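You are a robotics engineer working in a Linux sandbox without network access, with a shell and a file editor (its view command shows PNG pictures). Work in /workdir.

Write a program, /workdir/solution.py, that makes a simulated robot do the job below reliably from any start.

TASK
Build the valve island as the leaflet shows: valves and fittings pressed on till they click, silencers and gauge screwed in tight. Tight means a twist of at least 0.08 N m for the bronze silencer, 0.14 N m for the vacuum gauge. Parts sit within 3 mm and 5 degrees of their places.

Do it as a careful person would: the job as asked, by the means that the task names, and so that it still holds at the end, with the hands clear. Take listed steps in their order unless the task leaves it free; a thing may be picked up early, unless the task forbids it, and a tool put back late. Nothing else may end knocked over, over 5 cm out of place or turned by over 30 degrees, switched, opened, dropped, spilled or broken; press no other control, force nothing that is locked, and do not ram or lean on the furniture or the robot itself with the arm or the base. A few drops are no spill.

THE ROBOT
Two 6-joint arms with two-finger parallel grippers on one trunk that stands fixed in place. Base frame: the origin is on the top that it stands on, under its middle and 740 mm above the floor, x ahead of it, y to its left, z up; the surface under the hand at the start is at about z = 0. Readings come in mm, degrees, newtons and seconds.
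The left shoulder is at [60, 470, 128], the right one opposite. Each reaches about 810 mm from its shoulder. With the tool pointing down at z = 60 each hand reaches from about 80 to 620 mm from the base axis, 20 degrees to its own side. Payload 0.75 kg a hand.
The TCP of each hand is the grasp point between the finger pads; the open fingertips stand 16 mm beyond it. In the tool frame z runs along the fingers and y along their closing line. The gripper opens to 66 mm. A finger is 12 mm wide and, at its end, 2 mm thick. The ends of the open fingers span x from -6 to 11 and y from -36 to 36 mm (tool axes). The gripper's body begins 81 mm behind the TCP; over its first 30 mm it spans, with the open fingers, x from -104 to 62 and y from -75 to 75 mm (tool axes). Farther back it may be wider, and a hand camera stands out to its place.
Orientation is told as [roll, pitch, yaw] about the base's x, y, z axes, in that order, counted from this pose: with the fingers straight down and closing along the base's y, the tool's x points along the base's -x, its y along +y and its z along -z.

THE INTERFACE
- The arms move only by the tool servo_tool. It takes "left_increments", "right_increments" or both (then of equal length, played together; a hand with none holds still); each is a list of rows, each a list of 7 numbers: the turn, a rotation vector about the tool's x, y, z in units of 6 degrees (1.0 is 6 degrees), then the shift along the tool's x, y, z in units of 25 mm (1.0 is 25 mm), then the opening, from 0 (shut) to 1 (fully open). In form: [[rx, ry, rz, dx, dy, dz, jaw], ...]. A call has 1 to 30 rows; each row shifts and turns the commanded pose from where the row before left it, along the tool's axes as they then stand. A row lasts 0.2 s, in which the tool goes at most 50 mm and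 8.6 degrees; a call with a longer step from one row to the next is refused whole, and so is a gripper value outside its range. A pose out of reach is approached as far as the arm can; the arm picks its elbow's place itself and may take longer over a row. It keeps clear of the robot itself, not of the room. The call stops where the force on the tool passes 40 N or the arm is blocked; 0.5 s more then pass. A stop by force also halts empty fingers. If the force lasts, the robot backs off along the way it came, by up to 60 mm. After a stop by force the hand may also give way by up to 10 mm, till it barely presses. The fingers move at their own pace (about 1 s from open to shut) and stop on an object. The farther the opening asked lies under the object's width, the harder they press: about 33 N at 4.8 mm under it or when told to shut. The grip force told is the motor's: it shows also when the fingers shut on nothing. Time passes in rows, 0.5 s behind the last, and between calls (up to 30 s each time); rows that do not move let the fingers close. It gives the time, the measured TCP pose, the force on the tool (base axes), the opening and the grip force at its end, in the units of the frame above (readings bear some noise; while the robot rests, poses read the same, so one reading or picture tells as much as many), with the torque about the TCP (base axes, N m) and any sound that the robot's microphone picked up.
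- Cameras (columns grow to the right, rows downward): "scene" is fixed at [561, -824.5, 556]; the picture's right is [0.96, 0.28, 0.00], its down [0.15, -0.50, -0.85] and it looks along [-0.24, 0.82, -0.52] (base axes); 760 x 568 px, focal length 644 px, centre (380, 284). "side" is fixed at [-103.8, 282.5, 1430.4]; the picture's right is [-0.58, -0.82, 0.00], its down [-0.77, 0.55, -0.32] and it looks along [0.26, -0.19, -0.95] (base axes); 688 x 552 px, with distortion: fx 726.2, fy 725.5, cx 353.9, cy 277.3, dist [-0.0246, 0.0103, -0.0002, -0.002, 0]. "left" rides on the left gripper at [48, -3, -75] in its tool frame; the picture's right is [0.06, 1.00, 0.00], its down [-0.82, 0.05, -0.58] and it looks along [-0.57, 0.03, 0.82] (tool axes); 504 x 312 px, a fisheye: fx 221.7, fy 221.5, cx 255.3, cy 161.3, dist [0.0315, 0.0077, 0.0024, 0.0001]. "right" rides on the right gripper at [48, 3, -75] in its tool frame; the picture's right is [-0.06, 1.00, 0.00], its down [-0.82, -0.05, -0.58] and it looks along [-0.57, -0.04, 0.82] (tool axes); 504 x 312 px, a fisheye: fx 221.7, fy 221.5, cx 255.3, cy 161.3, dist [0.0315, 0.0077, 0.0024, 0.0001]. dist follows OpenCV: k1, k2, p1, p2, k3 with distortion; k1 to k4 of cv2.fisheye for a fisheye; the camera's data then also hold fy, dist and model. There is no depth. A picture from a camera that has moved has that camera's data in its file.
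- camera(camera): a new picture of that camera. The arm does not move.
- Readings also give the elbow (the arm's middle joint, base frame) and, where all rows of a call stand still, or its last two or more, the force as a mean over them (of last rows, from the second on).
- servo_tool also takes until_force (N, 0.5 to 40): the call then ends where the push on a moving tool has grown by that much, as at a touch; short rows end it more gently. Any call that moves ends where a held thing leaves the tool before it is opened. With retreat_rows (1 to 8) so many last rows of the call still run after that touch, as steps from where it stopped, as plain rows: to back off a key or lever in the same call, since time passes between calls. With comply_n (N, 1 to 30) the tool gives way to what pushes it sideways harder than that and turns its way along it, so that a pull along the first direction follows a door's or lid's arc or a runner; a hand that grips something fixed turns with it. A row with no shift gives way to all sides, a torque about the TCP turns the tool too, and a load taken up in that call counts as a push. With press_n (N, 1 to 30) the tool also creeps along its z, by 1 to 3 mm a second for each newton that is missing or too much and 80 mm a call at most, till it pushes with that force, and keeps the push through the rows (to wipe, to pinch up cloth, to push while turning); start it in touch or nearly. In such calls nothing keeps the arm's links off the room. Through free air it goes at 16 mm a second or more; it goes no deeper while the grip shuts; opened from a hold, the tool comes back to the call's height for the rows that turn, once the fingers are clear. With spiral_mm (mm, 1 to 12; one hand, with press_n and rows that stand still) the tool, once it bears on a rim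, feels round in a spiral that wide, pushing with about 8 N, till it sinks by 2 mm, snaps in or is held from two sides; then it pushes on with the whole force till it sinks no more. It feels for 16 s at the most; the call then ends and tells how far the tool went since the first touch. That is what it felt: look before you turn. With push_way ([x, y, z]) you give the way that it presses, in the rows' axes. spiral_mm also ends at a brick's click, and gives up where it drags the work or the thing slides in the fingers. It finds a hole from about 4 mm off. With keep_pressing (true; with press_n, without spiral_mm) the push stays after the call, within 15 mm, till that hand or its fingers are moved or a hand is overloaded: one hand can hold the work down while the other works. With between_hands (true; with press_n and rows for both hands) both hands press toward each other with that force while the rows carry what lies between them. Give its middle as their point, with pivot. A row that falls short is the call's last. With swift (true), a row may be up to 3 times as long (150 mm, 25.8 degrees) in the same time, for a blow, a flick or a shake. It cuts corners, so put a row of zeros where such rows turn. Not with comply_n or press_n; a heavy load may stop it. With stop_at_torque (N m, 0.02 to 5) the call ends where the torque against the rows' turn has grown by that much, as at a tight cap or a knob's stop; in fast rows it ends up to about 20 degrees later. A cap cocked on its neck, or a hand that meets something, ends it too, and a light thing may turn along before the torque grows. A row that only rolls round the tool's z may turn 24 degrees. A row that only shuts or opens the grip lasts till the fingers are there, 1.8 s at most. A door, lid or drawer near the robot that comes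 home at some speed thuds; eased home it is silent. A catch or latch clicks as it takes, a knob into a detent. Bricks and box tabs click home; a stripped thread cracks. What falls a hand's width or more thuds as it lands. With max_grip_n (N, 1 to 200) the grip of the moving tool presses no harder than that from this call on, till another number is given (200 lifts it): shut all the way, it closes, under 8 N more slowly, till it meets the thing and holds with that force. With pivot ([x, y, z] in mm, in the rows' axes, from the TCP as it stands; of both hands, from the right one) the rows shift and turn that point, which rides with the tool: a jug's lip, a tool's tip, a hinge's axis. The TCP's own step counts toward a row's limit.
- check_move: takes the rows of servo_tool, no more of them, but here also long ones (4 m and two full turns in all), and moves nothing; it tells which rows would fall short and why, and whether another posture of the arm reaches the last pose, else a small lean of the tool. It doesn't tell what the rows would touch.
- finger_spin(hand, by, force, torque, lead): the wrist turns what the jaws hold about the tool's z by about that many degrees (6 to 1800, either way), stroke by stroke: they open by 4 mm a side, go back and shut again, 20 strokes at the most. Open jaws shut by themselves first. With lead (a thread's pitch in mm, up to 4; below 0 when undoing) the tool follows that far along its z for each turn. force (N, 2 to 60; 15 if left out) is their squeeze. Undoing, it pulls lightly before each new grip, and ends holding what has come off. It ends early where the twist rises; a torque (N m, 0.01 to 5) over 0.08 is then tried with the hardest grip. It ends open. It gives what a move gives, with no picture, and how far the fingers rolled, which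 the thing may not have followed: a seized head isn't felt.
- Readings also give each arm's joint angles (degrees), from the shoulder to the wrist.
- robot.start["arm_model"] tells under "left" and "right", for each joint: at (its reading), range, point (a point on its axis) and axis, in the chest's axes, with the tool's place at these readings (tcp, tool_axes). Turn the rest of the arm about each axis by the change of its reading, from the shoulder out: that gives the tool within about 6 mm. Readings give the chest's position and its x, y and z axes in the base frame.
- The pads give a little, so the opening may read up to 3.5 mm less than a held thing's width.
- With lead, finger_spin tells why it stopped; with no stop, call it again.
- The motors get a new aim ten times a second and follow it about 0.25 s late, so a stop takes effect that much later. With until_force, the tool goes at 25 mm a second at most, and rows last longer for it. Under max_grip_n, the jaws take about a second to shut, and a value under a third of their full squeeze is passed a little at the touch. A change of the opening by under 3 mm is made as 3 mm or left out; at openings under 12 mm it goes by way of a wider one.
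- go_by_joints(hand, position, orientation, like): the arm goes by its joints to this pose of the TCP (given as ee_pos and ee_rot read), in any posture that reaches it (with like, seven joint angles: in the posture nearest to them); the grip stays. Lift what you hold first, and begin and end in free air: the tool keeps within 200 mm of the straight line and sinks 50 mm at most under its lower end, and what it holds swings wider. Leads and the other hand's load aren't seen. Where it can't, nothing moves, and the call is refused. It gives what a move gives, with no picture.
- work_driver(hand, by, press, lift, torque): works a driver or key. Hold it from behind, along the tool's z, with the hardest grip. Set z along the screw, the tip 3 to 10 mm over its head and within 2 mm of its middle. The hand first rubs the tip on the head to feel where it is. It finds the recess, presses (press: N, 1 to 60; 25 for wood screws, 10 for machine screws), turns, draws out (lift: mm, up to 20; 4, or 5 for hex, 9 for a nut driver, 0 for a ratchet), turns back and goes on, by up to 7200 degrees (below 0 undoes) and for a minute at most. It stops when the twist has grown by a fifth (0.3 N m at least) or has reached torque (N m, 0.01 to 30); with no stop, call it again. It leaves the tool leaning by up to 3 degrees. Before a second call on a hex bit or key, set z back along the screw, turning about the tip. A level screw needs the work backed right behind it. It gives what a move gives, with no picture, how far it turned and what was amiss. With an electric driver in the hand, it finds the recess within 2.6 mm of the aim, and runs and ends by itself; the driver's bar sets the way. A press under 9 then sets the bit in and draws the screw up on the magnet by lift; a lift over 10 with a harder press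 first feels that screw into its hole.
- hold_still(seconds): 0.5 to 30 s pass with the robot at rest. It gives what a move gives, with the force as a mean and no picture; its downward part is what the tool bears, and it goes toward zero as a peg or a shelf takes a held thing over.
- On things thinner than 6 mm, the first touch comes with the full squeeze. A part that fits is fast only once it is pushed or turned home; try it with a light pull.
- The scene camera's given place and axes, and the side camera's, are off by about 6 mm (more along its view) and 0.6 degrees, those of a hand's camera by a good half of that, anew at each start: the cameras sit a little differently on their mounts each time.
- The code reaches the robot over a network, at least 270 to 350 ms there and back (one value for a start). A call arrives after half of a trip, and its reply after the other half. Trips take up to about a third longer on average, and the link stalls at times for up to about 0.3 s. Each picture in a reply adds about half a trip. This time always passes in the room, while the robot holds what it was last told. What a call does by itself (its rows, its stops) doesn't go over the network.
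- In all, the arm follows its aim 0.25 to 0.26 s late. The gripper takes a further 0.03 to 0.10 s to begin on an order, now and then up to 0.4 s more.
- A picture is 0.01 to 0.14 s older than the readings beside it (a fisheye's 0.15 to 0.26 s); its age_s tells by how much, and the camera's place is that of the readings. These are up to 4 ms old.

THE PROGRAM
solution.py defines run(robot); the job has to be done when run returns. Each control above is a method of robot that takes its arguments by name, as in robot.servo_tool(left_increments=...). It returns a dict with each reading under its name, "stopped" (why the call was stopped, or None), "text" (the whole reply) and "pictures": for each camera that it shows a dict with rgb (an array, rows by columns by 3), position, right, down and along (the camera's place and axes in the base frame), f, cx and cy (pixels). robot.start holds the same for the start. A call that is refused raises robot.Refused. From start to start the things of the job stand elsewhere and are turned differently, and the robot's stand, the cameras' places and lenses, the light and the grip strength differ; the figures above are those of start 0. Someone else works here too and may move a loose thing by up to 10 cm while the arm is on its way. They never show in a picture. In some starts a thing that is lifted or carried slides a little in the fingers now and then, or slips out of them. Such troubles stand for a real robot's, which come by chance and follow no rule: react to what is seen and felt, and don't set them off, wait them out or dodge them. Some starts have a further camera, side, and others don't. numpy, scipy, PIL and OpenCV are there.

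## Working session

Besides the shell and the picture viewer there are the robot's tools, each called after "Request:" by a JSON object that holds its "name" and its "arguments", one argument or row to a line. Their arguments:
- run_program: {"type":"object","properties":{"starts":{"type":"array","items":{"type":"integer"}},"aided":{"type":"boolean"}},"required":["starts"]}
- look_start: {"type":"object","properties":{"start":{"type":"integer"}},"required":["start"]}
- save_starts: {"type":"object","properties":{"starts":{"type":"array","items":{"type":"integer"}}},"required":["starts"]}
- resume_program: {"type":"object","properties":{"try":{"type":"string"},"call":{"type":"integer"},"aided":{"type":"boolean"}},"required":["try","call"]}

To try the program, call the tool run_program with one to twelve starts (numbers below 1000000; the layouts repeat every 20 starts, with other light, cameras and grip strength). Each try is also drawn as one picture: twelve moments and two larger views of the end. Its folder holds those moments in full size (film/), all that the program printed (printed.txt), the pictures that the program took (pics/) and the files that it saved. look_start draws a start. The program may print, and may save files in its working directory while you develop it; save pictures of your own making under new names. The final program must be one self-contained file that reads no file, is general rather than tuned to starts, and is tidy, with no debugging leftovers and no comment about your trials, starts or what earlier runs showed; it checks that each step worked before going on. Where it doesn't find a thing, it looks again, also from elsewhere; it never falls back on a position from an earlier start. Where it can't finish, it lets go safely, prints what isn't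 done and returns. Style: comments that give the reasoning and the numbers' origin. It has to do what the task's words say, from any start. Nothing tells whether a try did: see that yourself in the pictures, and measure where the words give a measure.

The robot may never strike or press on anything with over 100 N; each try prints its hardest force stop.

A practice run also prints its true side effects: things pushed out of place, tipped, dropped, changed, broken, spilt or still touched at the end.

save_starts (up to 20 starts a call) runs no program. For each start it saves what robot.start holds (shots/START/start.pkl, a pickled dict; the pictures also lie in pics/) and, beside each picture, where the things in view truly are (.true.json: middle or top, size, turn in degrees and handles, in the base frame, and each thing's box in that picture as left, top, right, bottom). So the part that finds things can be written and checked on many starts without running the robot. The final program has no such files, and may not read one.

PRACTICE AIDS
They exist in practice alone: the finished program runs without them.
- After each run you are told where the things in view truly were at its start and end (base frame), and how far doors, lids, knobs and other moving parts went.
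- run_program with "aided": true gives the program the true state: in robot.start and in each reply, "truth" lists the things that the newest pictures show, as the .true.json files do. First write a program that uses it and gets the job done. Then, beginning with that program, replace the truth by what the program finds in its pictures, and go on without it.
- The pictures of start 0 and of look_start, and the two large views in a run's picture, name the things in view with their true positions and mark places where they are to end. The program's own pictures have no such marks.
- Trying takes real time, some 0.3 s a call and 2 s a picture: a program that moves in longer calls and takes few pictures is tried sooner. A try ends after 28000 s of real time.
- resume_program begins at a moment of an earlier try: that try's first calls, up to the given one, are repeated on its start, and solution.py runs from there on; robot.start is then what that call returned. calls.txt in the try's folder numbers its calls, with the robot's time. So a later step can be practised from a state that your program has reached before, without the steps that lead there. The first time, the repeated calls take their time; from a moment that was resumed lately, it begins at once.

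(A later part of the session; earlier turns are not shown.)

```bash
cd /workdir; cat src/g_kind.py src/h_plan.py src/j_job.py
```

```text
# ---------------------------------------------------------------- the kinds of parts

# Turns that lay the fingers' closing line along a part's x, y or z.
CLOSING = {"x": rot_z(90), "y": np.eye(4), "z": rot_x(90)}


def grip(point, closing, lean, depth):
    """The tool's pose in a part's frame when the fingertips reach depth beyond a point.

    The fingers close along one of the part's axes, and lean about that line by lean degrees from pointing down its z.
    """
    return shift(*point) @ CLOSING[closing] @ rot_y(lean) @ FINGERS_DOWN @ shift(*-FINGERTIP) @ shift(z=depth)


class Kind:
    """What is known of a kind of part.

    holds are rows of: point, closing, width, leans, depths (see grip), a cost, and a further cost for fitting it so.
    seats are its places on the block, and travel is how far the pegs or the port guide it there. rests are the poses
    in which it may be put on the bench, and perches further ones in which it may be found.
    It is spotted by its telltale colours, which cover some blur mm round a point at the height heart on its z.
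    It is gripped with squeeze newtons, let go drop mm over its seat, and pressed from above at the point crown.
    One that is screwed in is tight at twist N m, and is run down with a grip of clutch newtons.
    """

    def __init__(self, name, shape, holds, seats, travel, rests, telltale, blur, heart,
                 is_round=False, twins=(np.eye(4),), spins=(0,), perches=(), squeeze=200, drop=0.0, crown=None, twist=0.0, clutch=0):
        self.name, self.shape, self.travel, self.rests, self.is_round = name, shape, travel, rests, is_round
        self.telltale, self.blur, self.heart = telltale, blur, shift(z=heart)
        self.squeeze, self.drop, self.crown, self.twist, self.clutch = squeeze, drop, crown, twist, clutch
        self.lies = [*rests, *perches]
        self.seats = [shift(*seat) for seat in seats]
        self.twins, self.spins = np.array(twins), spins       # turns that leave it as it was; those that a hexagon needs
        self.corners = np.vstack([solid.corners for solid in shape.solids])
        self.middle = (self.corners.min(0) + self.corners.max(0)) / 2
        self.skin = np.vstack([skin(solid.corners, 4) for solid in shape.solids if not solid.flat])
        points, normals, colours, areas = shape.patches(100)
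        self.patches = np.float32(points), np.float32(normals), np.array([LAYERS.index(c) for c in colours]), np.float32(areas)
        rows = [(grip(point, closing, lean, depth) @ shift(*FINGERTIP) @ rot_z(half_turn) @ shift(*-FINGERTIP), width,
                 cost + 0.25 * (max(depths) - depth) + 2 * (0 < depth < 2), further + 2 * (abs(lean) > 55))
                for point, closing, width, leans, depths, cost, further in holds for lean in leans for depth in depths
                for half_turn in ((0,) if is_round and closing != "z" else (0, 180))]
        self.grips, self.widths, self.costs, self.fitting_costs = (np.array(column) for column in zip(*rows))
        # The camera, at (48, 0, -75) in the tool's frame, can't tell a round part's tilt from within 15 degrees of its axis.
        self.fitting_costs = self.fitting_costs + 3 * is_round * (unit((self.grips @ [48, 0, -75, 1])[:, :3] - self.middle)[:, 2] > 0.966)

    def tidy(self, pose):
        """The same placing of the part, told so that a seal's z points up and a round part's y lies level."""
        if self.is_round:
            return pose @ rot_z(np.degrees(np.arctan2(pose[2, 1], pose[2, 0])))
        return max((pose @ twin for twin in self.twins), key=lambda twin: round(twin[2, 2], 3))

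    def apart(self, pose, other):
        """How far (mm) the part's ends lie apart in two poses."""
        ends = self.corners * [0, 0, 1] if self.is_round else self.corners
        return min(np.linalg.norm(apply(pose @ twin, ends) - apply(other, ends), axis=1).max() for twin in self.twins)


LEANS = np.arange(-140, 141, 10)
SEAL_MIDDLE = shift(z=1.85)
# A seal is so thin that its grips count from the lower corner of the 10.3 mm wide fingertips.
SEALS = Kind("valve seal", SEAL,
             [((0, 0, low + 5.15 * abs(np.sin(np.radians(lean)))), closing, width, [lean], [0], 0.2 * (low + 1.5), 0)
              for low in (0.9, -1.5) for closing, width in (("x", 24), ("y", 56)) for lean in range(-50, 51, 10)],
             [(x, 18, BLOCK_TOP) for x in STATIONS[::-1]], 15, [np.eye(4)], ["seal"], 12, 2, squeeze=12, drop=3.0, crown=(0, 0, 3.7),
             twins=[SEAL_MIDDLE @ rot_z(a) @ rot_y(b) @ inverse(SEAL_MIDDLE) for a in (0, 180) for b in (0, 180)])
# Grips along z serve only to get a part out of a tight place. None of a valve's comes near its blue button.
# The higher up a part is gripped, the sooner it swivels in the fingers when it is pushed.
VALVES = Kind("solenoid valve", VALVE,
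              [((0, 0, 20), "y", 56, LEANS, (3, 7), 0, 0), ((0, 6, 22), "x", 22, LEANS, (3, 7), 0, 0),
               ((0, 0, 9), "y", 56, LEANS[np.abs(LEANS) > 45], (3, 7), 1.5, 0), ((0, 15.2, 40), "y", 25, LEANS, (3, 7), 2, 20),
               ((0, 15.2, 26.7), "z", 53.5, LEANS[np.abs(LEANS) > 50], (3, 7), 1, 0)],
              [(x, 18, BLOCK_TOP + 4) for x in STATIONS], 11,
              [np.eye(4), shift(z=11) @ rot_y(90), shift(z=11) @ rot_y(-90)], ["white", "black"], 14, 21, crown=(0, 9, 53.5))
FITTINGS = Kind("push-in fitting", FITTING,
                [((0, 0, 10), "y", 16, LEANS, (2, 4), 0, 0), ((0, 0, 5.7), "z", 30, [0], (1.5, 3.5), 1, 0)],
                [(x, FITTING_ROW, BLOCK_TOP) for x in STATIONS[::-1]], 10, [shift(z=8) @ rot_y(90)], ["blue"], 4, 19, True,
                crown=(0, 0, 20.8))
SILENCERS = Kind("bronze silencer", SILENCER,
                 [((0, 0, 18), "y", 19, LEANS, (1.5, 3, 5), 0, 0), ((0, 0, 25), "y", 19, LEANS, (1.5, 3, 5), 0.2, 0.5),
                  ((0, 0, 32), "y", 19, LEANS, (3, 5), 1, 2), ((0, 0, 15), "z", 46, [0], (1.5, 4), 1, 0)],
                 [(x, y, BLOCK_TOP) for x, y in SILENCER_PORTS], 8, [shift(z=10) @ rot_y(90)],
                 ["bronze", "brass"], 8, 18, True, spins=(0, 20, 40), crown=(0, 0, 37.8), twist=0.08, clutch=14)
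GAUGES = Kind("vacuum gauge", GAUGE, [((0, 0, 24), "y", 42, LEANS, (3, 6), 0, 0), ((0, 0, 13.1), "z", 42, [0], (1.5, 4), 2, 0)],
              [(*GAUGE_PORT, BLOCK_TOP)], 8, [shift(z=21) @ rot_y(90)],
              ["white", "black", "bronze", "tote"], 12, 26, True, spins=(0, 30),
              perches=[shift(z=8), shift(z=34) @ rot_y(180)], crown=(0, 0, 34), twist=0.14, clutch=10)
KINDS = (SEALS, VALVES, FITTINGS, SILENCERS, GAUGES)        # in the leaflet's order


# ---------------------------------------------------------------- choosing grips

AZIMUTHS = np.array([rot_z(angle) for angle in range(0, 360, 15)])
REGRIP = 5.0        # what a further move costs, on the scale of rate()


def way_out(tools):
    """The steepest way up on which the open fingers slide past what lies between them."""
    closing = tools[..., :3, 1]
    return unit(UP - closing * closing[..., 2:])


def hover_height(room, tools, gap, load=None, least=25):
    """How far above each pose the hand is free to swing. Beside a wall or the robot's post no height is enough."""
    heights = -room.spare(tools, gap, Room.HOVER, load)
    return np.maximum(least, np.where(heights < 200, heights, 70))


def rate(arm, tools, widths, room, least=25):
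    """What it costs to grip or let go at each tool pose (inf where it can't be done), and its grade of clearance."""
    lean = np.degrees(np.arccos(np.clip(-tools[..., 2, 2], -1, 1)))
    tilt = np.degrees(np.arcsin(np.clip(np.abs(tools[..., 2, 1]), 0, 1)))       # of the closing line
    q = arm.joints_for(tools)
    usable = (lean < 62) & (tilt < 40) & room.allows(arm, q)
    grades = np.zeros(usable.shape, int)
    for width in np.unique(widths):
        these = usable & (widths == width)
        grades[these] = room.grade(tools[these], width)
        these &= grades > 0
        hover = raised(tools[these], hover_height(room, tools[these], opening(width, 4), least=least) + 5)
        grades[these] *= room.allows(arm, arm.joints_for(hover)) & room.clear(hover, opening(width, 4), Room.HOVER)
    # Beside tight room, what costs is a tool that leans far, a stretched or folded arm, and joints near their limits.
    cost = (np.array([np.inf, 11, 6, 2, 0])[grades] + (lean / 45) ** 4 + (lean / 45) ** 2 + (tilt / 12) ** 2
            + np.maximum(50 - q[..., 2], 0) / 8 + np.maximum(q[..., 2] - 135, 0) / 6 + np.maximum(q[..., 4] - 112, 0) / 8
            + np.maximum(30 - q[..., 4], 0) / 8 + (q[..., 3] / 80) ** 2 + (q[..., 5] / 160) ** 4)
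    for failed in arm.failures:
        cost += 4 * ((np.linalg.norm(tools[..., :3, 3] - failed[:3, 3], axis=-1) < 12)
                     & ((tools[..., :3, :3] * failed[:3, :3]).sum((-1, -2)) > 2.85))        # within 22 degrees
    return np.where(grades > 0, cost, np.inf), grades


def rate_grips(arm, kind, pose, room, least=25):
    """The cost, tool pose and grade of each of a kind's grips with the part at pose.

    A round part can be gripped from any side, and the best side is taken.
    """
    tools = pose @ (AZIMUTHS if kind.is_round else AZIMUTHS[:1])[:, None] @ kind.grips
    cost, grades = rate(arm, tools, kind.widths, room, least)
    side, index = cost.argmin(0), np.arange(len(kind.grips))
    return cost[side, index] + kind.costs, tools[side, index], grades[side, index]


def resting_poses(kind, spots):
    return [kind.tidy(shift(*spot) @ rot_z(yaw) @ rest) for spot in spots for rest in kind.rests for yaw in range(0, 360, 30)]


class Move:
    """One pick and place.

    held is the part's pose in the tool's frame and goal its pose at the end, on the seat or on the bench. cost is that
    of the whole chain of moves that this one begins.
    """

    def __init__(self, part, arm, width, gap, held, goal, to_seat, cost):
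        self.part, self.arm, self.width, self.gap = part, arm, width, gap
        self.held, self.goal, self.to_seat, self.cost = held, goal, to_seat, cost

    @property
    def load(self):
        return apply(self.held, self.part.kind.skin)

    def aim(self, goals, room):
        """Takes the best of some goals for the part as it is held now. Tells whether any of them can be reached."""
        kind = self.part.kind
        helds = self.held @ (AZIMUTHS if kind.is_round else kind.twins)
        cost, grades = rate(self.arm, raised(np.array(goals)[:, None] @ np.linalg.inv(helds), kind.drop), self.width, room,
                            kind.travel + 18 if self.to_seat else 25)
        best = np.unravel_index(cost.argmin(), cost.shape)
        if np.isfinite(cost[best]):
            self.goal, self.held, self.gap = goals[best[0]], helds[best[1]], opening(self.width, grades[best])
        return np.isfinite(cost[best])


def plan_move(arms, part, seat, room, spots):
    """The first move of the cheapest chain that takes a part to a seat, by way of rests on the bench's free spots.

    With no seat, the part only goes to one of the spots.
    """
    def node(pose, lift, least=25, further=0):
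        costs, tools, grades = zip(*(rate_grips(arm, kind, raised(pose, lift), room, least) for arm in arms))
        return lift, np.ravel(np.add(costs, further)), np.concatenate(tools), np.concatenate(grades)

    kind = part.kind
    nodes = [node(kind.tidy(part.pose), room.sunk(apply(part.pose, kind.skin)))]
    if not np.isfinite(nodes[0][1]).any():
        return None
    if seat is not None:
        nodes += [node(seat @ twin, kind.drop, kind.travel + 18, kind.fitting_costs) for twin in kind.twins if twin[2, 2] > 0]
    seats = len(nodes)
    if min([(nodes[0][1] + entry[1]).min() for entry in nodes[1:]], default=np.inf) > REGRIP + 2:
        nodes += [node(pose, kind.drop / 2) for pose in resting_poses(kind, spots)]
    costs = np.array([entry[1] for entry in nodes])
    hops = np.array([(cost + costs).min(1) for cost in costs]) + REGRIP
    np.fill_diagonal(hops, np.inf)
    hops[:, 0] = np.inf
    to_go = np.full(len(nodes), np.inf)
    to_go[1:None if seat is None else seats] = 0
    for _ in range(3):
        to_go = np.minimum(to_go, (hops + to_go).min(1))
    if not np.isfinite(to_go[0]):
        return None
    following = (hops[0] + to_go).argmin()
    index = (costs[0] + costs[following]).argmin()
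    (sunk, _, picks, grades), (lift, _, puts, _) = nodes[0], nodes[following]
    held, width = inverse(picks[index]) @ raised(part.pose, sunk), kind.widths[index % len(kind.grips)]
    return Move(part, arms[index // len(kind.grips)], width, opening(width, grades[index]), held,
                raised(puts[index], -lift) @ held, following < seats, to_go[0])


# ---------------------------------------------------------------- handling the parts

GRIP_HOLDS = 27     # N. A part slides in the fingers under a harder push; push fits click at about 20.


class Hands(Lookout):
    """Takes parts up and puts them down. move is the move whose part is in a hand, if any."""

    def __init__(self, robot):
        super().__init__(robot)
        self.move = None

    def spots(self, part):
        """Free places on the bench: one that both arms reach well."""
        return self.room(without=part).free_spots([(240, 0)])

    def holds(self, move):
        """Whether the fingers stand at the part's width. Their pads give by up to 3.5 mm."""
        return -4.5 < move.arm.gap - move.width < 2.5

    def look_in_hand(self, move):
        """Measures how the part sits in the hand."""
        if not self.holds(move):
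            raise Trouble("a %s has slipped out of the fingers" % move.part.kind.name)
        view = move.arm.look()
        held, merit = track(move.part.kind, move.held, view)
        print("    in hand", round(merit, 2), apply(held, move.part.kind.middle) - apply(move.held, move.part.kind.middle), "tilt %.1f" % np.degrees(np.arccos(min(1, held[:3, 2] @ move.held[:3, 2]))), move.arm.gap)  #DBG
        if merit < 0.35:
            raise Trouble("a %s is not made out in the hand" % move.part.kind.name)
        move.held = held
        return view

    def withdraw(self, arm, load=None, room=None):
        """Takes a hand straight up till it is free, or as far as the arm can."""
        tool = arm.tool
        way = raised(np.tile(tool, (4, 1, 1)), hover_height(room or self.room(), tool, arm.gap, load) * [0.3, 0.5, 0.75, 1], way_out(tool))
        for goal in way[np.isfinite(arm.joints_for(way)).all(1)][-1:]:
            arm.glide(goal, rest=1)

    def pick(self, move):
        part, arm, kind, room = move.part, move.arm, move.part.kind, self.room()
        tool = part.pose @ inverse(move.held)
        way = way_out(tool)
        self.take_turn(arm, room)
        room.travel(arm, arm.joints_for(raised(tool, hover_height(room, tool, move.gap)[0] + 5, way)), move.gap)

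        # Someone may have moved the part meanwhile.
        view, about, blockers = arm.look(), shift(*kind.middle), self.blockers(part.middle, part)
        pose, merit = refine(kind, part.pose, [view], (1, 1, 1, 2, 2, 2), about, blockers)
        print("    hover", round(merit, 2), round(kind.apart(pose, part.pose), 1))  #DBG
        if merit < 0.3 or kind.apart(pose, part.pose) > 4:
            raise Trouble("a %s is not where it was" % kind.name)
        part.pose = fit_edges(part.views + 2 * [view], kind.shape, pose, (1, 1, 1, 2, 2, 2), (3, 2), about, blockers)[0]
        tool, part.views = part.pose @ inverse(move.held), []

        arm.failures.append(tool)       # till the part is seen in the hand
        arm.funnel(raised(tool, max(4, -room.spare(tool, move.gap, (6, 1, 6, 3))[0]), way), -way)
        for _ in range(3):
            arm.nudge(apply(tool, FINGERTIP) - apply(arm.tool, FINGERTIP) + 0.3 * way)
            short = (apply(arm.tool, FINGERTIP) - apply(tool, FINGERTIP)) @ way
            print("    down", apply(arm.tool, FINGERTIP) - apply(tool, FINGERTIP), arm.force)  #DBG
            if short < 1.2 or arm.force[2] > 7:
                break
        if short > 3.5:
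            raise Trouble("the fingers met something beside a %s" % kind.name)
        arm.set_gap(0, rows=3, max_grip_n=kind.squeeze)
        print("    shut", arm.gap, move.width, apply(arm.tool, FINGERTIP) - apply(tool, FINGERTIP))  #DBG
        if not self.holds(move):
            arm.set_gap(max(move.gap, arm.gap + 4), rows=2)
            raise Trouble("the fingers missed a %s" % kind.name)
        # The fingers centre the part between them; any other miss of the hand stays.
        self.move, move.held = move, shift(*(inverse(arm.tool) @ tool)[:3, 3] * [1, 0, 1]) @ move.held
        self.withdraw(arm, move.load, self.room(without=part))
        self.look_in_hand(move)
        arm.failures.pop()

    def carry(self, move, least):
        """Carries the held part to hover at least so high over its goal, and looks at it there."""
        room, tool = self.room(without=move.part), move.goal @ inverse(move.held)
        height = hover_height(room, tool, move.width, move.load, least)[0]
        room.travel(move.arm, move.arm.joints_for(raised(tool, height)), load=move.load)
        return self.look_in_hand(move)

    def let_go(self, move):
        move.part.pose = move.arm.tool @ move.held
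        move.arm.set_gap(move.gap, rows=2)
        self.move = None
        self.withdraw(move.arm)

    def set_down(self, move, goals=()):
        """Lays the held part on the bench: at one of the goals, or else in any way that the grip allows."""
        arm, part, room = move.arm, move.part, self.room(without=move.part)
        move.to_seat, spots = False, self.spots(part)
        if not (len(goals) and move.aim(goals, room)) and not move.aim(resting_poses(part.kind, spots), room):
            move.goal = shift(*spots[0] - apply(arm.tool, FINGERTIP) + [0, 0, 20]) @ arm.tool @ move.held
        self.carry(move, 20)
        tool = aligned(part.kind, arm.tool, move.held, move.goal)
        tool = raised(tool, max(-apply(tool, move.load)[:, 2].min(), 1.5 - apply(tool, np.vstack(both_fingers(FINGER[0], move.gap)))[:, 2].min()))
        arm.glide(raised(tool, 7))
        arm.nudge(raised(tool, -0.5)[:3, 3] - arm.tool[:3, 3])
        print("    set", apply(arm.tool, move.load)[:, 2].min(), arm.force)  #DBG
        self.let_go(move)

    def insert(self, move):
        """Leads the held part onto its pegs or into its port, and pushes a push fit home. Tells whether it clicked.

        Pictures place it to about a millimetre, which is more than its play. So if it stays on the rim, the robot
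        feels for the hole; if that fails too, the part is lifted and measured again.
        """
        arm, kind = move.arm, move.part.kind
        seat, inside = inverse(self.block) @ move.goal, kind.travel - 2.7

        def seen_goal(view):
            return self.local_block([view], move.goal[:3, 3], [(kind.shape, view.tool @ move.held)]) @ seat

        def miss():
            return apply(arm.tool, tip) - apply(tool, tip)

        for attempt in range(4):
            move.goal = self.block @ seat
            goal = seen_goal(self.carry(move, kind.travel + 18))
            tool = aligned(kind, arm.tool, move.held, goal)
            if not self.room(without=move.part).clear(raised(tool, kind.drop), move.width, Room.GRADES[0])[0]:
                raise Trouble("a %s has turned too far in the fingers" % kind.name)
            tip = apply(move.held, [0, 0, -kind.travel * kind.is_round])        # the part's end that goes first
            for _ in range(2):
                if np.linalg.norm(arm.funnel(raised(tool, kind.travel + 2), -UP, tip)[:2]) < 1:
                    break
            # Where the part bears on something, the soft arm's command goes on; 5 mm of that make some 8 N.
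            arm.heard.clear()
            lag = 0
            for _ in range(7):
                height, step = miss()[2], min(miss()[2] - kind.drop, 4)
                if lag > 5 or step < 1:
                    break
                arm.nudge(np.r_[-0.7 * miss()[:2], -step])
                lag = max(lag + step - (height - miss()[2]), 0)
                print("    lower", miss(), arm.force, arm.heard)  #DBG
            # A valve's pegs resist from their very tips, so only a push tells whether they have found their holes.
            if kind is VALVES:
                self.push(arm, tool, GRIP_HOLDS, inside)
            if miss()[2] > inside and kind is not SEALS:
                arm.relax()
                arm.seek(3 + attempt % 2)
                print("    after seek", miss(), arm.force)  #DBG
                tool = shift(*miss()[:2]) @ tool
                if kind is VALVES:
                    self.push(arm, tool, GRIP_HOLDS, inside)
            if kind is FITTINGS and miss()[2] < inside:
                self.push(arm, shift(*miss()[:2]) @ tool, GRIP_HOLDS)
            entered = miss()[2] < inside
            arm.relax()
            if "snap" in arm.heard or entered and kind not in (VALVES, FITTINGS):
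                return "snap" in arm.heard
            if entered:
                # The hand may have sunk only because the part gave way in the fingers.
                view = self.look_in_hand(move)
                off = inverse(seen_goal(view)) @ view.tool @ move.held
                print("    no click", to_vector(off))  #DBG
                if off[2, 3] < inside and off[2, 2] > np.cos(np.radians(5)):
                    return False
            arm.glide(raised(arm.tool, 18 + max(kind.travel - miss()[2], 0)))
        raise Trouble("a %s does not go in" % kind.name)

    def push(self, arm, tool, most, rim=np.inf):
        """Pushes down toward a tool pose, harder and harder, till there is a click or the push reads most newtons.

        If a good push leaves the tool more than rim mm high, the part is taken to stand on something.
        """
        for force in (10, 15, *range(19, most + 10, 3)):
            if "snap" in arm.heard or not arm.bear(tool, force):
                break
            print("    push", force, (arm.tool - tool)[:3, 3], arm.force, arm.heard)  #DBG
            if arm.force[2] > most or force > 24 and arm.tool[2, 3] - tool[2, 3] > rim:
                break


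def aligned(kind, tool, held, goal):
    """The tool pose nearest to tool that brings a part, held at this pose in the tool's frame, to goal."""
    if kind.is_round:
        pose = tool @ held
        turn = Rotation.align_vectors([goal[:3, 2]], [pose[:3, 2]])[0].as_matrix()
        goal = make_pose(turn @ pose[:3, :3], goal[:3, 3])
    return goal @ inverse(held)
```

```bash
cd /workdir; cat src/k_main.py src/e_room.py
```

```text
# ---------------------------------------------------------------- the job

class Job(Hands):
    def build(self):
        self.survey()
        self.focus = self.block[:3, 3]      # where the work is going on
        self.note_state()  #DBG
        self.assemble()

    def assemble(self):
        """Fills the seats in the leaflet's order. Each round does the next thing that the seat's state calls for."""
        for kind in KINDS:
            for number in range(len(kind.seats)):
                troubles = 0
                while not self.is_done(kind, number):
                    try:
                        part = self.on_seat(kind, number)
                        if self.move:
                            raise Trouble("a %s is still in the hand" % self.move.part.kind.name)
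                        if part is None:
                            self.bring(kind, number)
                        elif not part.checked:
                            self.inspect(part)
                        elif kind.twist:
                            self.screw(part)
                        else:
                            self.press_from_above(part)
                    except Trouble as trouble:
                        print("Trouble: %s." % trouble)
                        troubles += 1
                        if troubles > 10:
                            raise
                        self.recover()
                    self.note_state()  #DBG

    def on_seat(self, kind, number):
        return next((part for part in self.parts if part.kind is kind and part.seat == number), None)

    def is_done(self, kind, number):
        part = self.on_seat(kind, number)
        return part is not None and part.fast and part.checked

    def choose(self, kind, number):
        """The next move toward filling a seat, with the part that is easiest to bring there."""
        def plan(part):
            return plan_move(self.arms, part, self.block @ kind.seats[number], self.room(without=part), self.spots(part))

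        if any(map(self.missing, KINDS[:KINDS.index(kind) + 1])):
            self.review(self.block[:3, 3], 1000)
        loose = [part for part in self.parts if part.kind is kind and part.seat is None]
        moves = {part: plan(part) for part in loose}
        while moves:
            part = min(loose, key=lambda part: moves[part].cost if moves[part] else 1000 + len(part.views))
            if part.views:
                break
            self.focus = part.middle
            self.examine(part)
            moves[part] = plan(part)
            if moves[part]:
                break
        if not moves or not moves[part]:
            raise Trouble("no %s can be gripped" % kind.name)
        return moves[part]

    def bring(self, kind, number):
        """Makes one move: a part goes to the seat, or to a place on the bench from where it can be gripped better."""
        move = self.choose(kind, number)
        part, arm = move.part, move.arm
        a, b = part.pose @ inverse(move.held), move.goal @ inverse(move.held)  #DBG
        print("MOVE", kind.name, number, arm.side, "seat" if move.to_seat else "bench", "cost %.1f" % move.cost, move.width, move.gap, "leans", np.degrees(np.arccos(np.clip([-a[2, 2], -b[2, 2]], -1, 1))).round(), "t", arm.reply["clock"])  #DBG
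        self.focus = part.middle
        self.pick(move)
        self.focus = move.goal[:3, 3]
        if not move.to_seat or not move.aim([self.block @ kind.seats[number]], self.room(without=part)):
            self.set_down(move, [] if move.to_seat else [move.goal])
            return
        clicked = self.insert(move)
        self.let_go(move)
        part.seat, part.fast = number, clicked or kind is SEALS
        part.pose = self.block @ kind.seats[number] @ shift(z=0 if part.fast else 3)
        self.glance(part, arm)

    def measure_on_seat(self, part, views, measure):
        """A part's pose in the frame of its seat, as the same pictures show both, and the merit of that fit."""
        kind = part.kind
        seat = self.local_block(views, part.middle) @ kind.seats[part.seat]
        guess = seat @ inverse(self.block @ kind.seats[part.seat]) @ part.pose
        pose, merit = measure(guess)
        off = min((inverse(seat) @ pose @ twin for twin in kind.twins), key=lambda off: np.linalg.norm(to_vector(off)[3:]))
        print("    on seat", kind.name, len(views), round(merit, 2), to_vector(off))  #DBG
        return off, merit

    def glance(self, part, arm):
        """Checks a part on its seat in one picture from where the hand is. Any doubt is left to inspect()."""
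        kind, views, part.checked = part.kind, [arm.look()], False
        off, merit = self.measure_on_seat(part, views, lambda guess: refine(
            kind, guess, views, (1, 1, 3, 3, 3, 12), shift(*kind.middle), self.blockers(part.middle, part)))
        if merit > 0.7 and kind.apart(off, shift(z=off[2, 3])) < 3 and off[2, 3] < (2 if part.fast else kind.travel - 2.7):
            part.pose, part.checked = self.block @ kind.seats[part.seat] @ off, True

    def inspect(self, part):
        """Checks a part on its seat in pictures from two sides.

        It has to sit within 3 mm and 5 degrees. Its pegs or its port see to that once it is right down.
        """
        kind, self.focus = part.kind, part.middle
        views = self.look_at(part.middle, 2)
        off, merit = self.measure_on_seat(part, views, lambda guess: self.measure(part, views, guess))
        if merit > 0.45:
            part.pose = self.block @ kind.seats[part.seat] @ off
        if merit < 0.45 or off[2, 3] > kind.travel - 1 or kind.apart(off, shift(z=off[2, 3])) > 7:
            part.seat, part.fast = None, False
            raise Trouble("a %s is not on its seat" % kind.name)
        part.checked = True
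        if part.fast and off[2, 3] > 2.5:
            part.fast = False
            raise Trouble("a %s is not right down" % kind.name)

    def press_from_above(self, part):
        """Presses a part home with the shut fingertips."""
        kind, room = part.kind, self.room(without=part)
        height = part.pose[2, 3] - kind.seats[part.seat][2, 3]
        tools = shift(*apply(part.pose, kind.crown)) @ AZIMUTHS @ FINGERS_DOWN @ shift(*-FINGERTIP)
        costs = np.array([rate(arm, tools, 0, room)[0] for arm in self.arms])
        if not np.isfinite(costs.min()):
            raise Trouble("a %s can't be reached from above" % kind.name)
        arm, tool = self.arms[costs.min(1).argmin()], tools[costs.min(0).argmin()]
        room = self.room()
        self.take_turn(arm, room)
        arm.set_gap(arm.gap, max_grip_n=200)
        room.travel(arm, arm.joints_for(raised(tool, hover_height(room, tool, 0)[0])), 0)
        arm.funnel(raised(tool, 3), -UP)
        arm.heard.clear()
        part.checked = False
        arm.nudge(-UP * (5 + height * (kind is SEALS)))
        if kind is not SEALS:
            self.push(arm, tool, 34)
        arm.relax()
        self.withdraw(arm)
        # Push fits go home under 30 N at the most. So one that has not clicked now is fast if it is right down.
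        part.fast, part.pose = True, self.block @ kind.seats[part.seat]

    def screw(self, part):
        """Screws a part in, stroke by stroke, with the tool straight down on its axis."""
        kind, room = part.kind, self.room(without=part)
        width, rolls = kind.widths[0], np.arange(-160, 161, 10)
        # The fingertips reach 12 mm below the part's top.
        place = shift(*(self.block @ kind.seats[part.seat])[:2, 3], apply(part.pose, kind.crown)[2] - 12)
        options = []
        for arm in self.arms:
            tool = place @ rot_z(heading(place[:3, 3] - shoulder_of(arm.side))) @ FINGERS_DOWN @ shift(z=-FINGERTIP[2])
            tools = np.array([tool @ rot_z(roll) for roll in rolls])
            free = room.allows(arm, arm.joints_for(tools)) & room.clear(tools, width + 8, Room.GRADES[2])
            options += [(rolls[last] - rolls[first], -distance(place[:3, 3], shoulder_of(arm.side)), arm, tools[first])
                        for first in range(len(rolls)) for last in range(first, len(rolls)) if free[first:last + 1].all()]
        span, _, arm, tool = max(options, key=lambda option: option[:2], default=[0] * 4)
        if span < 60:
            raise Trouble("there is no room to turn a %s" % kind.name)
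        room, self.focus, part.checked = self.room(), part.middle, False
        self.take_turn(arm, room)
        room.travel(arm, arm.joints_for(raised(tool, hover_height(room, tool, width + 8)[0] + 10)), width + 10)
        tool[:2, 3] = (self.local_block([arm.look()], place[:3, 3]) @ kind.seats[part.seat])[:2, 3]
        arm.funnel(raised(tool, 15), -UP, np.zeros(3))
        arm.nudge(tool[:3, 3] - arm.tool[:3, 3])
        print("SCREW", kind.name, arm.side, span, arm.tool[:3, 3] - tool[:3, 3], "t", arm.reply["clock"])  #DBG
        try:
            part.fast = self.run_down(arm, kind, tool, span)
        finally:
            arm.relax()
            arm.set_gap(width + 10)
            self.withdraw(arm)
        if not part.fast:
            raise Trouble("a %s does not get tight" % kind.name)
        part.pose = self.block @ kind.seats[part.seat]
        self.glance(part, arm)

    def run_down(self, arm, kind, tool, span):
        """Turns a part by strokes of span degrees from a tool pose. Tells whether it has got tight.

        The threads have three turns of 1 mm. They run at 0.03 N m, and a twist reads true to 0.02.
        """
        width, wrist, idle = kind.widths[0], arm.command[5], []
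        for stroke in range(1, int(1080 / span) + 4):
            # A light grip is a clutch: it slips before the thread can come to harm.
            arm.set_gap(0, rows=3, max_grip_n=kind.clutch)
            if abs(arm.gap - width + 1) > 3.5:
                break
            twist = arm.roll(span)
            print("    stroke", arm.gap, round(twist, 2), arm.tool[:3, 3] - tool[:3, 3], arm.force, arm.heard, end="")  #DBG
            arm.relax()
            arm.set_gap(width + 10)
            idle.append(-arm.roll((wrist - arm.command[5]) * SIGN[arm.side]))       # the wrist's own friction
            print(" back %.2f" % idle[-1], arm.tool[:3, 3] - tool[:3, 3])  #DBG
            miss = raised(tool, -min(stroke * span, 1080) / 360)[:3, 3] - arm.tool[:3, 3]
            if np.linalg.norm(miss * [1, 1, 0.5]) > 1.5:
                arm.nudge(0.8 * miss)
                arm.relax()
            if twist - np.mean(idle) > 0.08 or stroke * span > 1080:
                if self.tighten(arm, kind, np.mean(idle)):
                    return True
                arm.set_gap(width + 10)
                arm.roll((wrist - arm.command[5]) * SIGN[arm.side])
        return False

    def tighten(self, arm, kind, idle):
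        """Turns on by small steps with the hardest grip, till the twist is safely over what counts as tight."""
        arm.set_gap(0, rows=3, max_grip_n=200)
        twists = []
        while len(twists) < 3 or len(twists) < 12 and np.mean(twists[-2:]) > 0.07:
            twists.append(arm.roll(3) - idle)
            print("      tighten %.2f" % twists[-1], arm.heard)  #DBG
            if twists[-1] > 2.2 * kind.twist:
                return True
        # A weak grip slips before that; the mean of many readings then needs less of a margin.
        return len(twists) == 12 and np.mean(twists[-6:]) > 1.4 * kind.twist

    def empty_hands(self):
        """Ends any push, and lays down a part that is still held."""
        move = self.move
        for arm in self.arms:
            arm.relax()
        if move and not self.holds(move):
            self.move, self.focus = None, apply(move.arm.tool, FINGERTIP)
            self.parts.remove(move.part)
        elif move:
            self.withdraw(move.arm, move.load, self.room(without=move.part))
            self.set_down(move)

    def recover(self):
        """Gets the hands free and empty, and looks at the place where the trouble was."""
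        try:
            self.empty_hands()
            self.review(self.focus, 150)
        except Trouble as trouble:
            print("Trouble: %s." % trouble)

    def finish(self):
        """Takes both hands clear, and prints what is not done."""
        for step in (self.empty_hands, *(lambda arm=arm: self.park(arm, self.room()) for arm in self.arms)):
            try:
                step()
            except Trouble as trouble:
                print("Trouble: %s." % trouble)
        undone = ["%s %d" % (kind.name, number + 1) for kind in KINDS for number in range(len(kind.seats))
                  if not self.is_done(kind, number)]
        print("Not done: %s." % ", ".join(undone) if undone else "The valve island is built.")


def run(robot):
    job = Job(robot)
    try:
        job.build()
    except Trouble as trouble:
        print("Giving up: %s." % trouble)
    job.finish()


# ---------------------------------------------------------------- keeping clear

def opening(width, grade):
    """How far to open for a part; the more room there is, the wider."""
    return min(FULL_GAP, width + max(5, 3 * grade))


class Room:
    """All that stands on the bench as a map of heights. What is clear at one height is then clear above it, too."""

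    CELL, CORNER, CELLS = 2.0, np.array([-200.0, -1000.0]), (520, 1000)
    # Margins (mm): of the fingers sideways and downward, then of the rest of the hand. The least lets a fingertip graze.
    GRADES = ((0, -0.7, 3, 2), (2, 0.4, 4, 3), (4, 0.5, 6, 6), (6, 0.5, 10, 10))
    HOVER, ALONGSIDE, UNDER_WAY = (10, 6, 10, 10), (14, 18, 4, 20), (14, 18, 20, 20)

    def __init__(self, ground, bodies):
        """ground is a height or a map of heights; bodies are the corners of convex things that stand on it."""
        self.heights, self.grown = np.full(self.CELLS, ground, np.float32), {}
        for corners in bodies:
            cells = (corners[:, :2] - self.CORNER) / self.CELL
            first = np.clip(np.floor(cells.min(0)), 0, np.array(self.CELLS) - 1).astype(int)
            covered = np.zeros(np.clip(np.ceil(cells.max(0)) + 1, 1, self.CELLS).astype(int) - first, np.uint8)
            cv2.fillConvexPoly(covered, cv2.convexHull(np.int32((cells - first)[:, ::-1] * 8)), 1, shift=3)
            i, j = (np.argwhere(covered) + first).T
            roofs = ConvexHull(corners, qhull_options="QJ").equations
            roofs = np.unique(roofs[roofs[:, 2] > 0.3].round(4), axis=0)
            tops = -((np.c_[i, j] * self.CELL + self.CORNER) @ roofs[:, :2].T + roofs[:, 3]) / roofs[:, 2]
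            self.heights[i, j] = np.maximum(self.heights[i, j], tops.min(1, initial=corners[:, 2].max()))

    @classmethod
    def places(cls, z=0.0):
        """The middles of all cells."""
        return np.dstack([np.indices(cls.CELLS).transpose(1, 2, 0) * cls.CELL + cls.CORNER, np.full(cls.CELLS, z)])

    def height(self, points, margin=0):
        """The greatest height within margin of each point, or with a negative margin the least."""
        if margin not in self.grown:
            reach = np.arange(-int(abs(margin) / self.CELL), int(abs(margin) / self.CELL) + 1) * self.CELL
            disc = np.uint8(np.hypot(reach, reach[:, None]) < abs(margin) + 0.9)
            self.grown[margin] = (cv2.erode if margin < 0 else cv2.dilate)(self.heights, disc)
        i, j = (np.clip((points[..., k] - self.CORNER[k]) / self.CELL + 0.5, 0, self.CELLS[k] - 1).astype(int) for k in (0, 1))
        return self.grown[margin][i, j]

    def floor(self, points):
        """The height that a part at each point would lie on: narrow things such as sockets don't count."""
        if "floor" not in self.grown:
            self.grown["floor"] = cv2.morphologyEx(self.heights, cv2.MORPH_OPEN, np.ones((13, 13)))
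        return self.height(points, "floor")

    def sunk(self, points):
        """How deep a resting body's points seem to lie in what bears it: the calibration errs by up to 3 mm in height."""
        return float(np.clip((self.height(points, -4) - points[:, 2]).max(), -1.5, 3))

    def headroom(self, tools, points, margin):
        """For each pose, how far points that ride with it stay above all within margin of them."""
        found = []
        for part in np.array_split(np.float32(tools).reshape(-1, 4, 4), np.size(tools) // 4000 + 1):
            placed = np.float32(points) @ part[:, :3, :3].transpose(0, 2, 1) + part[:, None, :3, 3]
            found.append((placed[..., 2] - self.height(placed, margin)).min(1))
        return np.concatenate(found)

    def spare(self, tools, gap, margins, load=None):
        """For each tool pose, how far the hand (and the points of its load) could sink and still keep the margins."""
        fingers = np.vstack(both_fingers(FINGER_SKIN, gap) + ([] if load is None else [load]))
        return np.minimum(self.headroom(tools, HAND_SKIN, margins[2]) - margins[3],
                          self.headroom(tools, fingers, margins[0]) - margins[1])

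    def clear(self, tools, gap, margins, load=None):
        return self.spare(tools, gap, margins, load) > 0

    def knee_is_free(self, arm, q):
        """An upper arm that leans back puts its knee, 300 mm up and 80 mm thick, behind the shoulder."""
        waist, lean = np.radians(np.nan_to_num([SIGN[arm.side] * q[..., 0], q[..., 1]]))
        knee = shoulder_of(arm.side) + 300 * np.stack([np.sin(lean) * np.cos(waist), np.sin(lean) * np.sin(waist), np.cos(lean)], -1)
        return self.height(knee, 56) < knee[..., 2]

    def allows(self, arm, q):
        return ((q >= JOINT_LOW) & (q <= JOINT_HIGH)).all(-1) & self.knee_is_free(arm, q)

    def grade(self, tools, width):
        """For each tool pose the best grade of clearance (0 for none) that it keeps while it closes on a width."""
        grades = np.where(self.clear(tools, width, self.GRADES[0]), 0, -1)
        for number, margins in enumerate(self.GRADES):
            left = np.flatnonzero(grades == number)
            grades[left] += self.clear(tools[left], opening(width, number + 1), margins)
        return grades.clip(0)

    def route(self, arm, goal, gaps, load):
        """The joint angles to pass on the way to goal: while rising as far as is needed, crossing, and coming down."""
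        def is_clear(start, end, margins, skip=0):
            count = int(np.abs((end - start) * [1, 1, 1, 0.5, 0.5, 0.3]).max() / 1.5) + 2 + skip
            path = np.linspace(start, end, count)[skip:]
            tools = np.array([forward(arm.side, q + arm.offset) for q in path])
            return self.knee_is_free(arm, path[2:-2]).all() and all(self.clear(tools, gap, margins, load).all() for gap in gaps)

        def lifted(q):
            """The postures straight above q; where the arm can't keep the tool's lean, shoulder or elbow lift it."""
            tool, found = forward(arm.side, q + arm.offset), {0: q}
            for lift in (20, 40, 70, 110, 160, 230):
                bent = q - [[0, lift / 7, 0, 0, 0, 0], [0, 0, lift / 5, 0, 0, 0]]
                choices = np.vstack([arm.joints_for(shift(z=lift) @ tool), bent.clip(JOINT_LOW, JOINT_HIGH)])
                choices = choices[self.allows(arm, choices) & (np.abs(choices - q).max(1) < 60)]
                found.update({lift: choice for choice in choices[:1]})
            return found

        # Lifting is no help against a wall, so there the way leads round by some posture to the side.
        detours = (arm.q + goal) / 2 + np.random.default_rng(0).normal([0, -15, 0, 0, 0, 0], [20, 15, 20, 20, 15, 50], (200, 6))
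        detours = detours[self.allows(arm, detours)]
        detours = detours[np.argsort(np.abs(detours - arm.q).sum(1) + np.abs(detours - goal).sum(1))]
        above = lifted(arm.q), lifted(goal)
        for margins in (self.UNDER_WAY, self.ALONGSIDE):
            starts, ends = ({lift: q for lift, q in each.items() if is_clear(q, q, margins)} for each in above)
            lifts = sorted(((a, b) for a in starts for b in ends), key=lambda pair: sum(pair) + 0.1 * max(pair))
            for (first, last), by in [(pair, []) for pair in lifts] + [(pair, [q]) for pair in lifts[:1] for q in detours]:
                way = [starts[first], *by, ends[last]]
                if all(is_clear(a, b, margins) for a, b in zip(way, way[1:])):
                    margins is self.UNDER_WAY and not by or print("      route", margins, first, last, len(by))  #DBG
                    return way[:first > 0], way[1:], [goal] * (last > 0)
        # A hand that is right next to a wall can only be led away from it.
        start, end = (each[max(lift for lift in each if lift <= 110)] for each in above)
        for by in detours:
            if is_clear(start, by, self.ALONGSIDE, 3) and is_clear(end, by, self.ALONGSIDE, 3):
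                print("      route escape")  #DBG
                return [start], [by, end], [goal]
        raise Trouble("no free way")

    def travel(self, arm, goal, gap=None, load=None):
        """Takes an arm to goal. The fingers go to a new opening on the way, while the hand is up."""
        if not np.isfinite(goal).all():
            raise Trouble("a place is out of reach")
        changing = gap is not None and abs(gap - arm.gap) > 3
        rise, cross, descend = self.route(arm, goal, [arm.gap, gap] if changing else [arm.gap], load)
        if changing:
            done = not rise or arm.swing(rise)
            arm.jaw = min(1.0, gap / FULL_GAP)
            done = done and arm.swing(cross, rest=2) and (not descend or arm.swing(descend, rest=1))
        else:
            done = arm.swing(rise + cross + descend, rest=1)
        if not done:
            raise Trouble("the arm was stopped on its way")

    def free_spots(self, wishes):
        """For each wished place the nearest one with 70 mm of bare bench all round."""
        places = self.places()[::5, ::5].reshape(-1, 3)
        places = places[self.height(places, 70) < 1]
        return [places[np.linalg.norm(places[:, :2] - wish, axis=1).argmin()] for wish in wishes]

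    def in_sight(self, eyes, targets):
        """For each eye and target, whether nothing that is higher than the target's place stands between them."""
        lines = targets[:, None] + (eyes[:, None] - targets)[:, :, None] * np.linspace(0.08, 1, 16)[:, None]
        tops = self.height(lines, 4)
        return ((lines[..., 2] > tops) | (tops <= self.height(targets, 4)[:, None] + 1)).all(2)

    def showing(self, views, point, count):
        """Up to count of the pictures that show a point and what is round it, from near and from different sides."""
        eyes = np.array([view.camera[:3, 3] for view in views]).reshape(-1, 3)
        round_it = point + 14 * np.vstack([np.eye(3), -np.eye(3)])
        worth = (np.array([view.is_free(view.project(round_it)).mean() ** 3 for view in views])
                 * self.in_sight(eyes, point[None])[:, 0] / np.linalg.norm(eyes - point, axis=1) ** 2
                 * unit(eyes - point)[:, 2])
        chosen, least = [], 0.08 * worth.max(initial=0)
        while len(chosen) < count and worth.max(initial=0) > least:
            best = worth.argmax()
            chosen.append(views[best])
            worth *= np.minimum(1, 2 * np.linalg.norm(unit(eyes - point) - unit(eyes[best] - point), axis=1))
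        return chosen

    def viewpoints(self, arm, targets, count, distances, taken=()):
        """Joint angles from which the hand's camera sees each of the targets from count well spread sides.

        Pictures already taken count too. A target shows best just above the fingertips, some 12 to 22 degrees over
        the picture's middle.
        """
        random, tries = np.random.default_rng(int(arm.reply["clock"])), 600 + 10 * len(targets)
        aims = targets[random.integers(len(targets), size=tries)]
        turns = (Rotation.from_euler("z", heading((aims - shoulder_of(arm.side)).T)[:, None], degrees=True)
                 * Rotation.from_rotvec(random.normal(0, [16, 22, 0], (tries, 3)), degrees=True)
                 * Rotation.from_euler("z", random.uniform(-130, 130, (tries, 1)), degrees=True))
        tools = np.tile(FINGERS_DOWN, (tries, 1, 1))
        tools[:, :3, :3] = turns.as_matrix() @ FINGERS_DOWN[:3, :3]
        cameras = tools @ arm.mount
        rays = unit(np.c_[random.uniform(-0.35, 0.35, tries), random.uniform(-0.4, -0.2, tries), np.ones(tries)])
        tools[:, :3, 3] = (aims - (cameras[:, :3, :3] @ rays[..., None])[..., 0] * random.uniform(*distances, (tries, 1))
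                           - cameras[:, :3, 3])
        q = arm.joints_for(tools)
        good = self.allows(arm, q) & (np.abs(q[:, 3]) < 70)
        good[good] = self.clear(tools[good], FULL_GAP, self.UNDER_WAY)
        q, cameras = q[good], np.array([view.camera for view in taken] + list(tools[good] @ arm.mount)).reshape(-1, 4, 4)

        sights = targets - cameras[:, None, :3, 3]
        local = unit(sights @ cameras[:, :3, :3])
        shown = ((local[..., 1] < -0.08) & (local[..., 1] > -0.55) & (local[..., 2] > 0.68) & (unit(sights)[..., 2] < -0.6)
                 & (np.linalg.norm(sights, axis=2) < 1.3 * distances[1]) & self.in_sight(cameras[:, :3, 3], targets))
        sights, novelty, seen = unit(sights), np.full(shown.shape, 0.8), np.zeros(len(targets))
        chosen, at = [], arm.q
        for step in range(len(cameras) * bool(len(q))):
            best = step
            if step >= len(taken):
                gain = (novelty * shown * (seen < count))[len(taken):].sum(1)
                if gain.max() < 0.1 + 0.008 * len(targets):
                    break
                best = (gain / gain.max() - np.abs(q - at).max(1) / 320).argmax()
                at = q[best]
                chosen.append(at)
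                best += len(taken)
            seen += shown[best] * (novelty[best] > 0.1)
            novelty = np.where(shown[best], np.minimum(novelty, np.linalg.norm(sights - sights[best], axis=2)), novelty)
        return chosen
```

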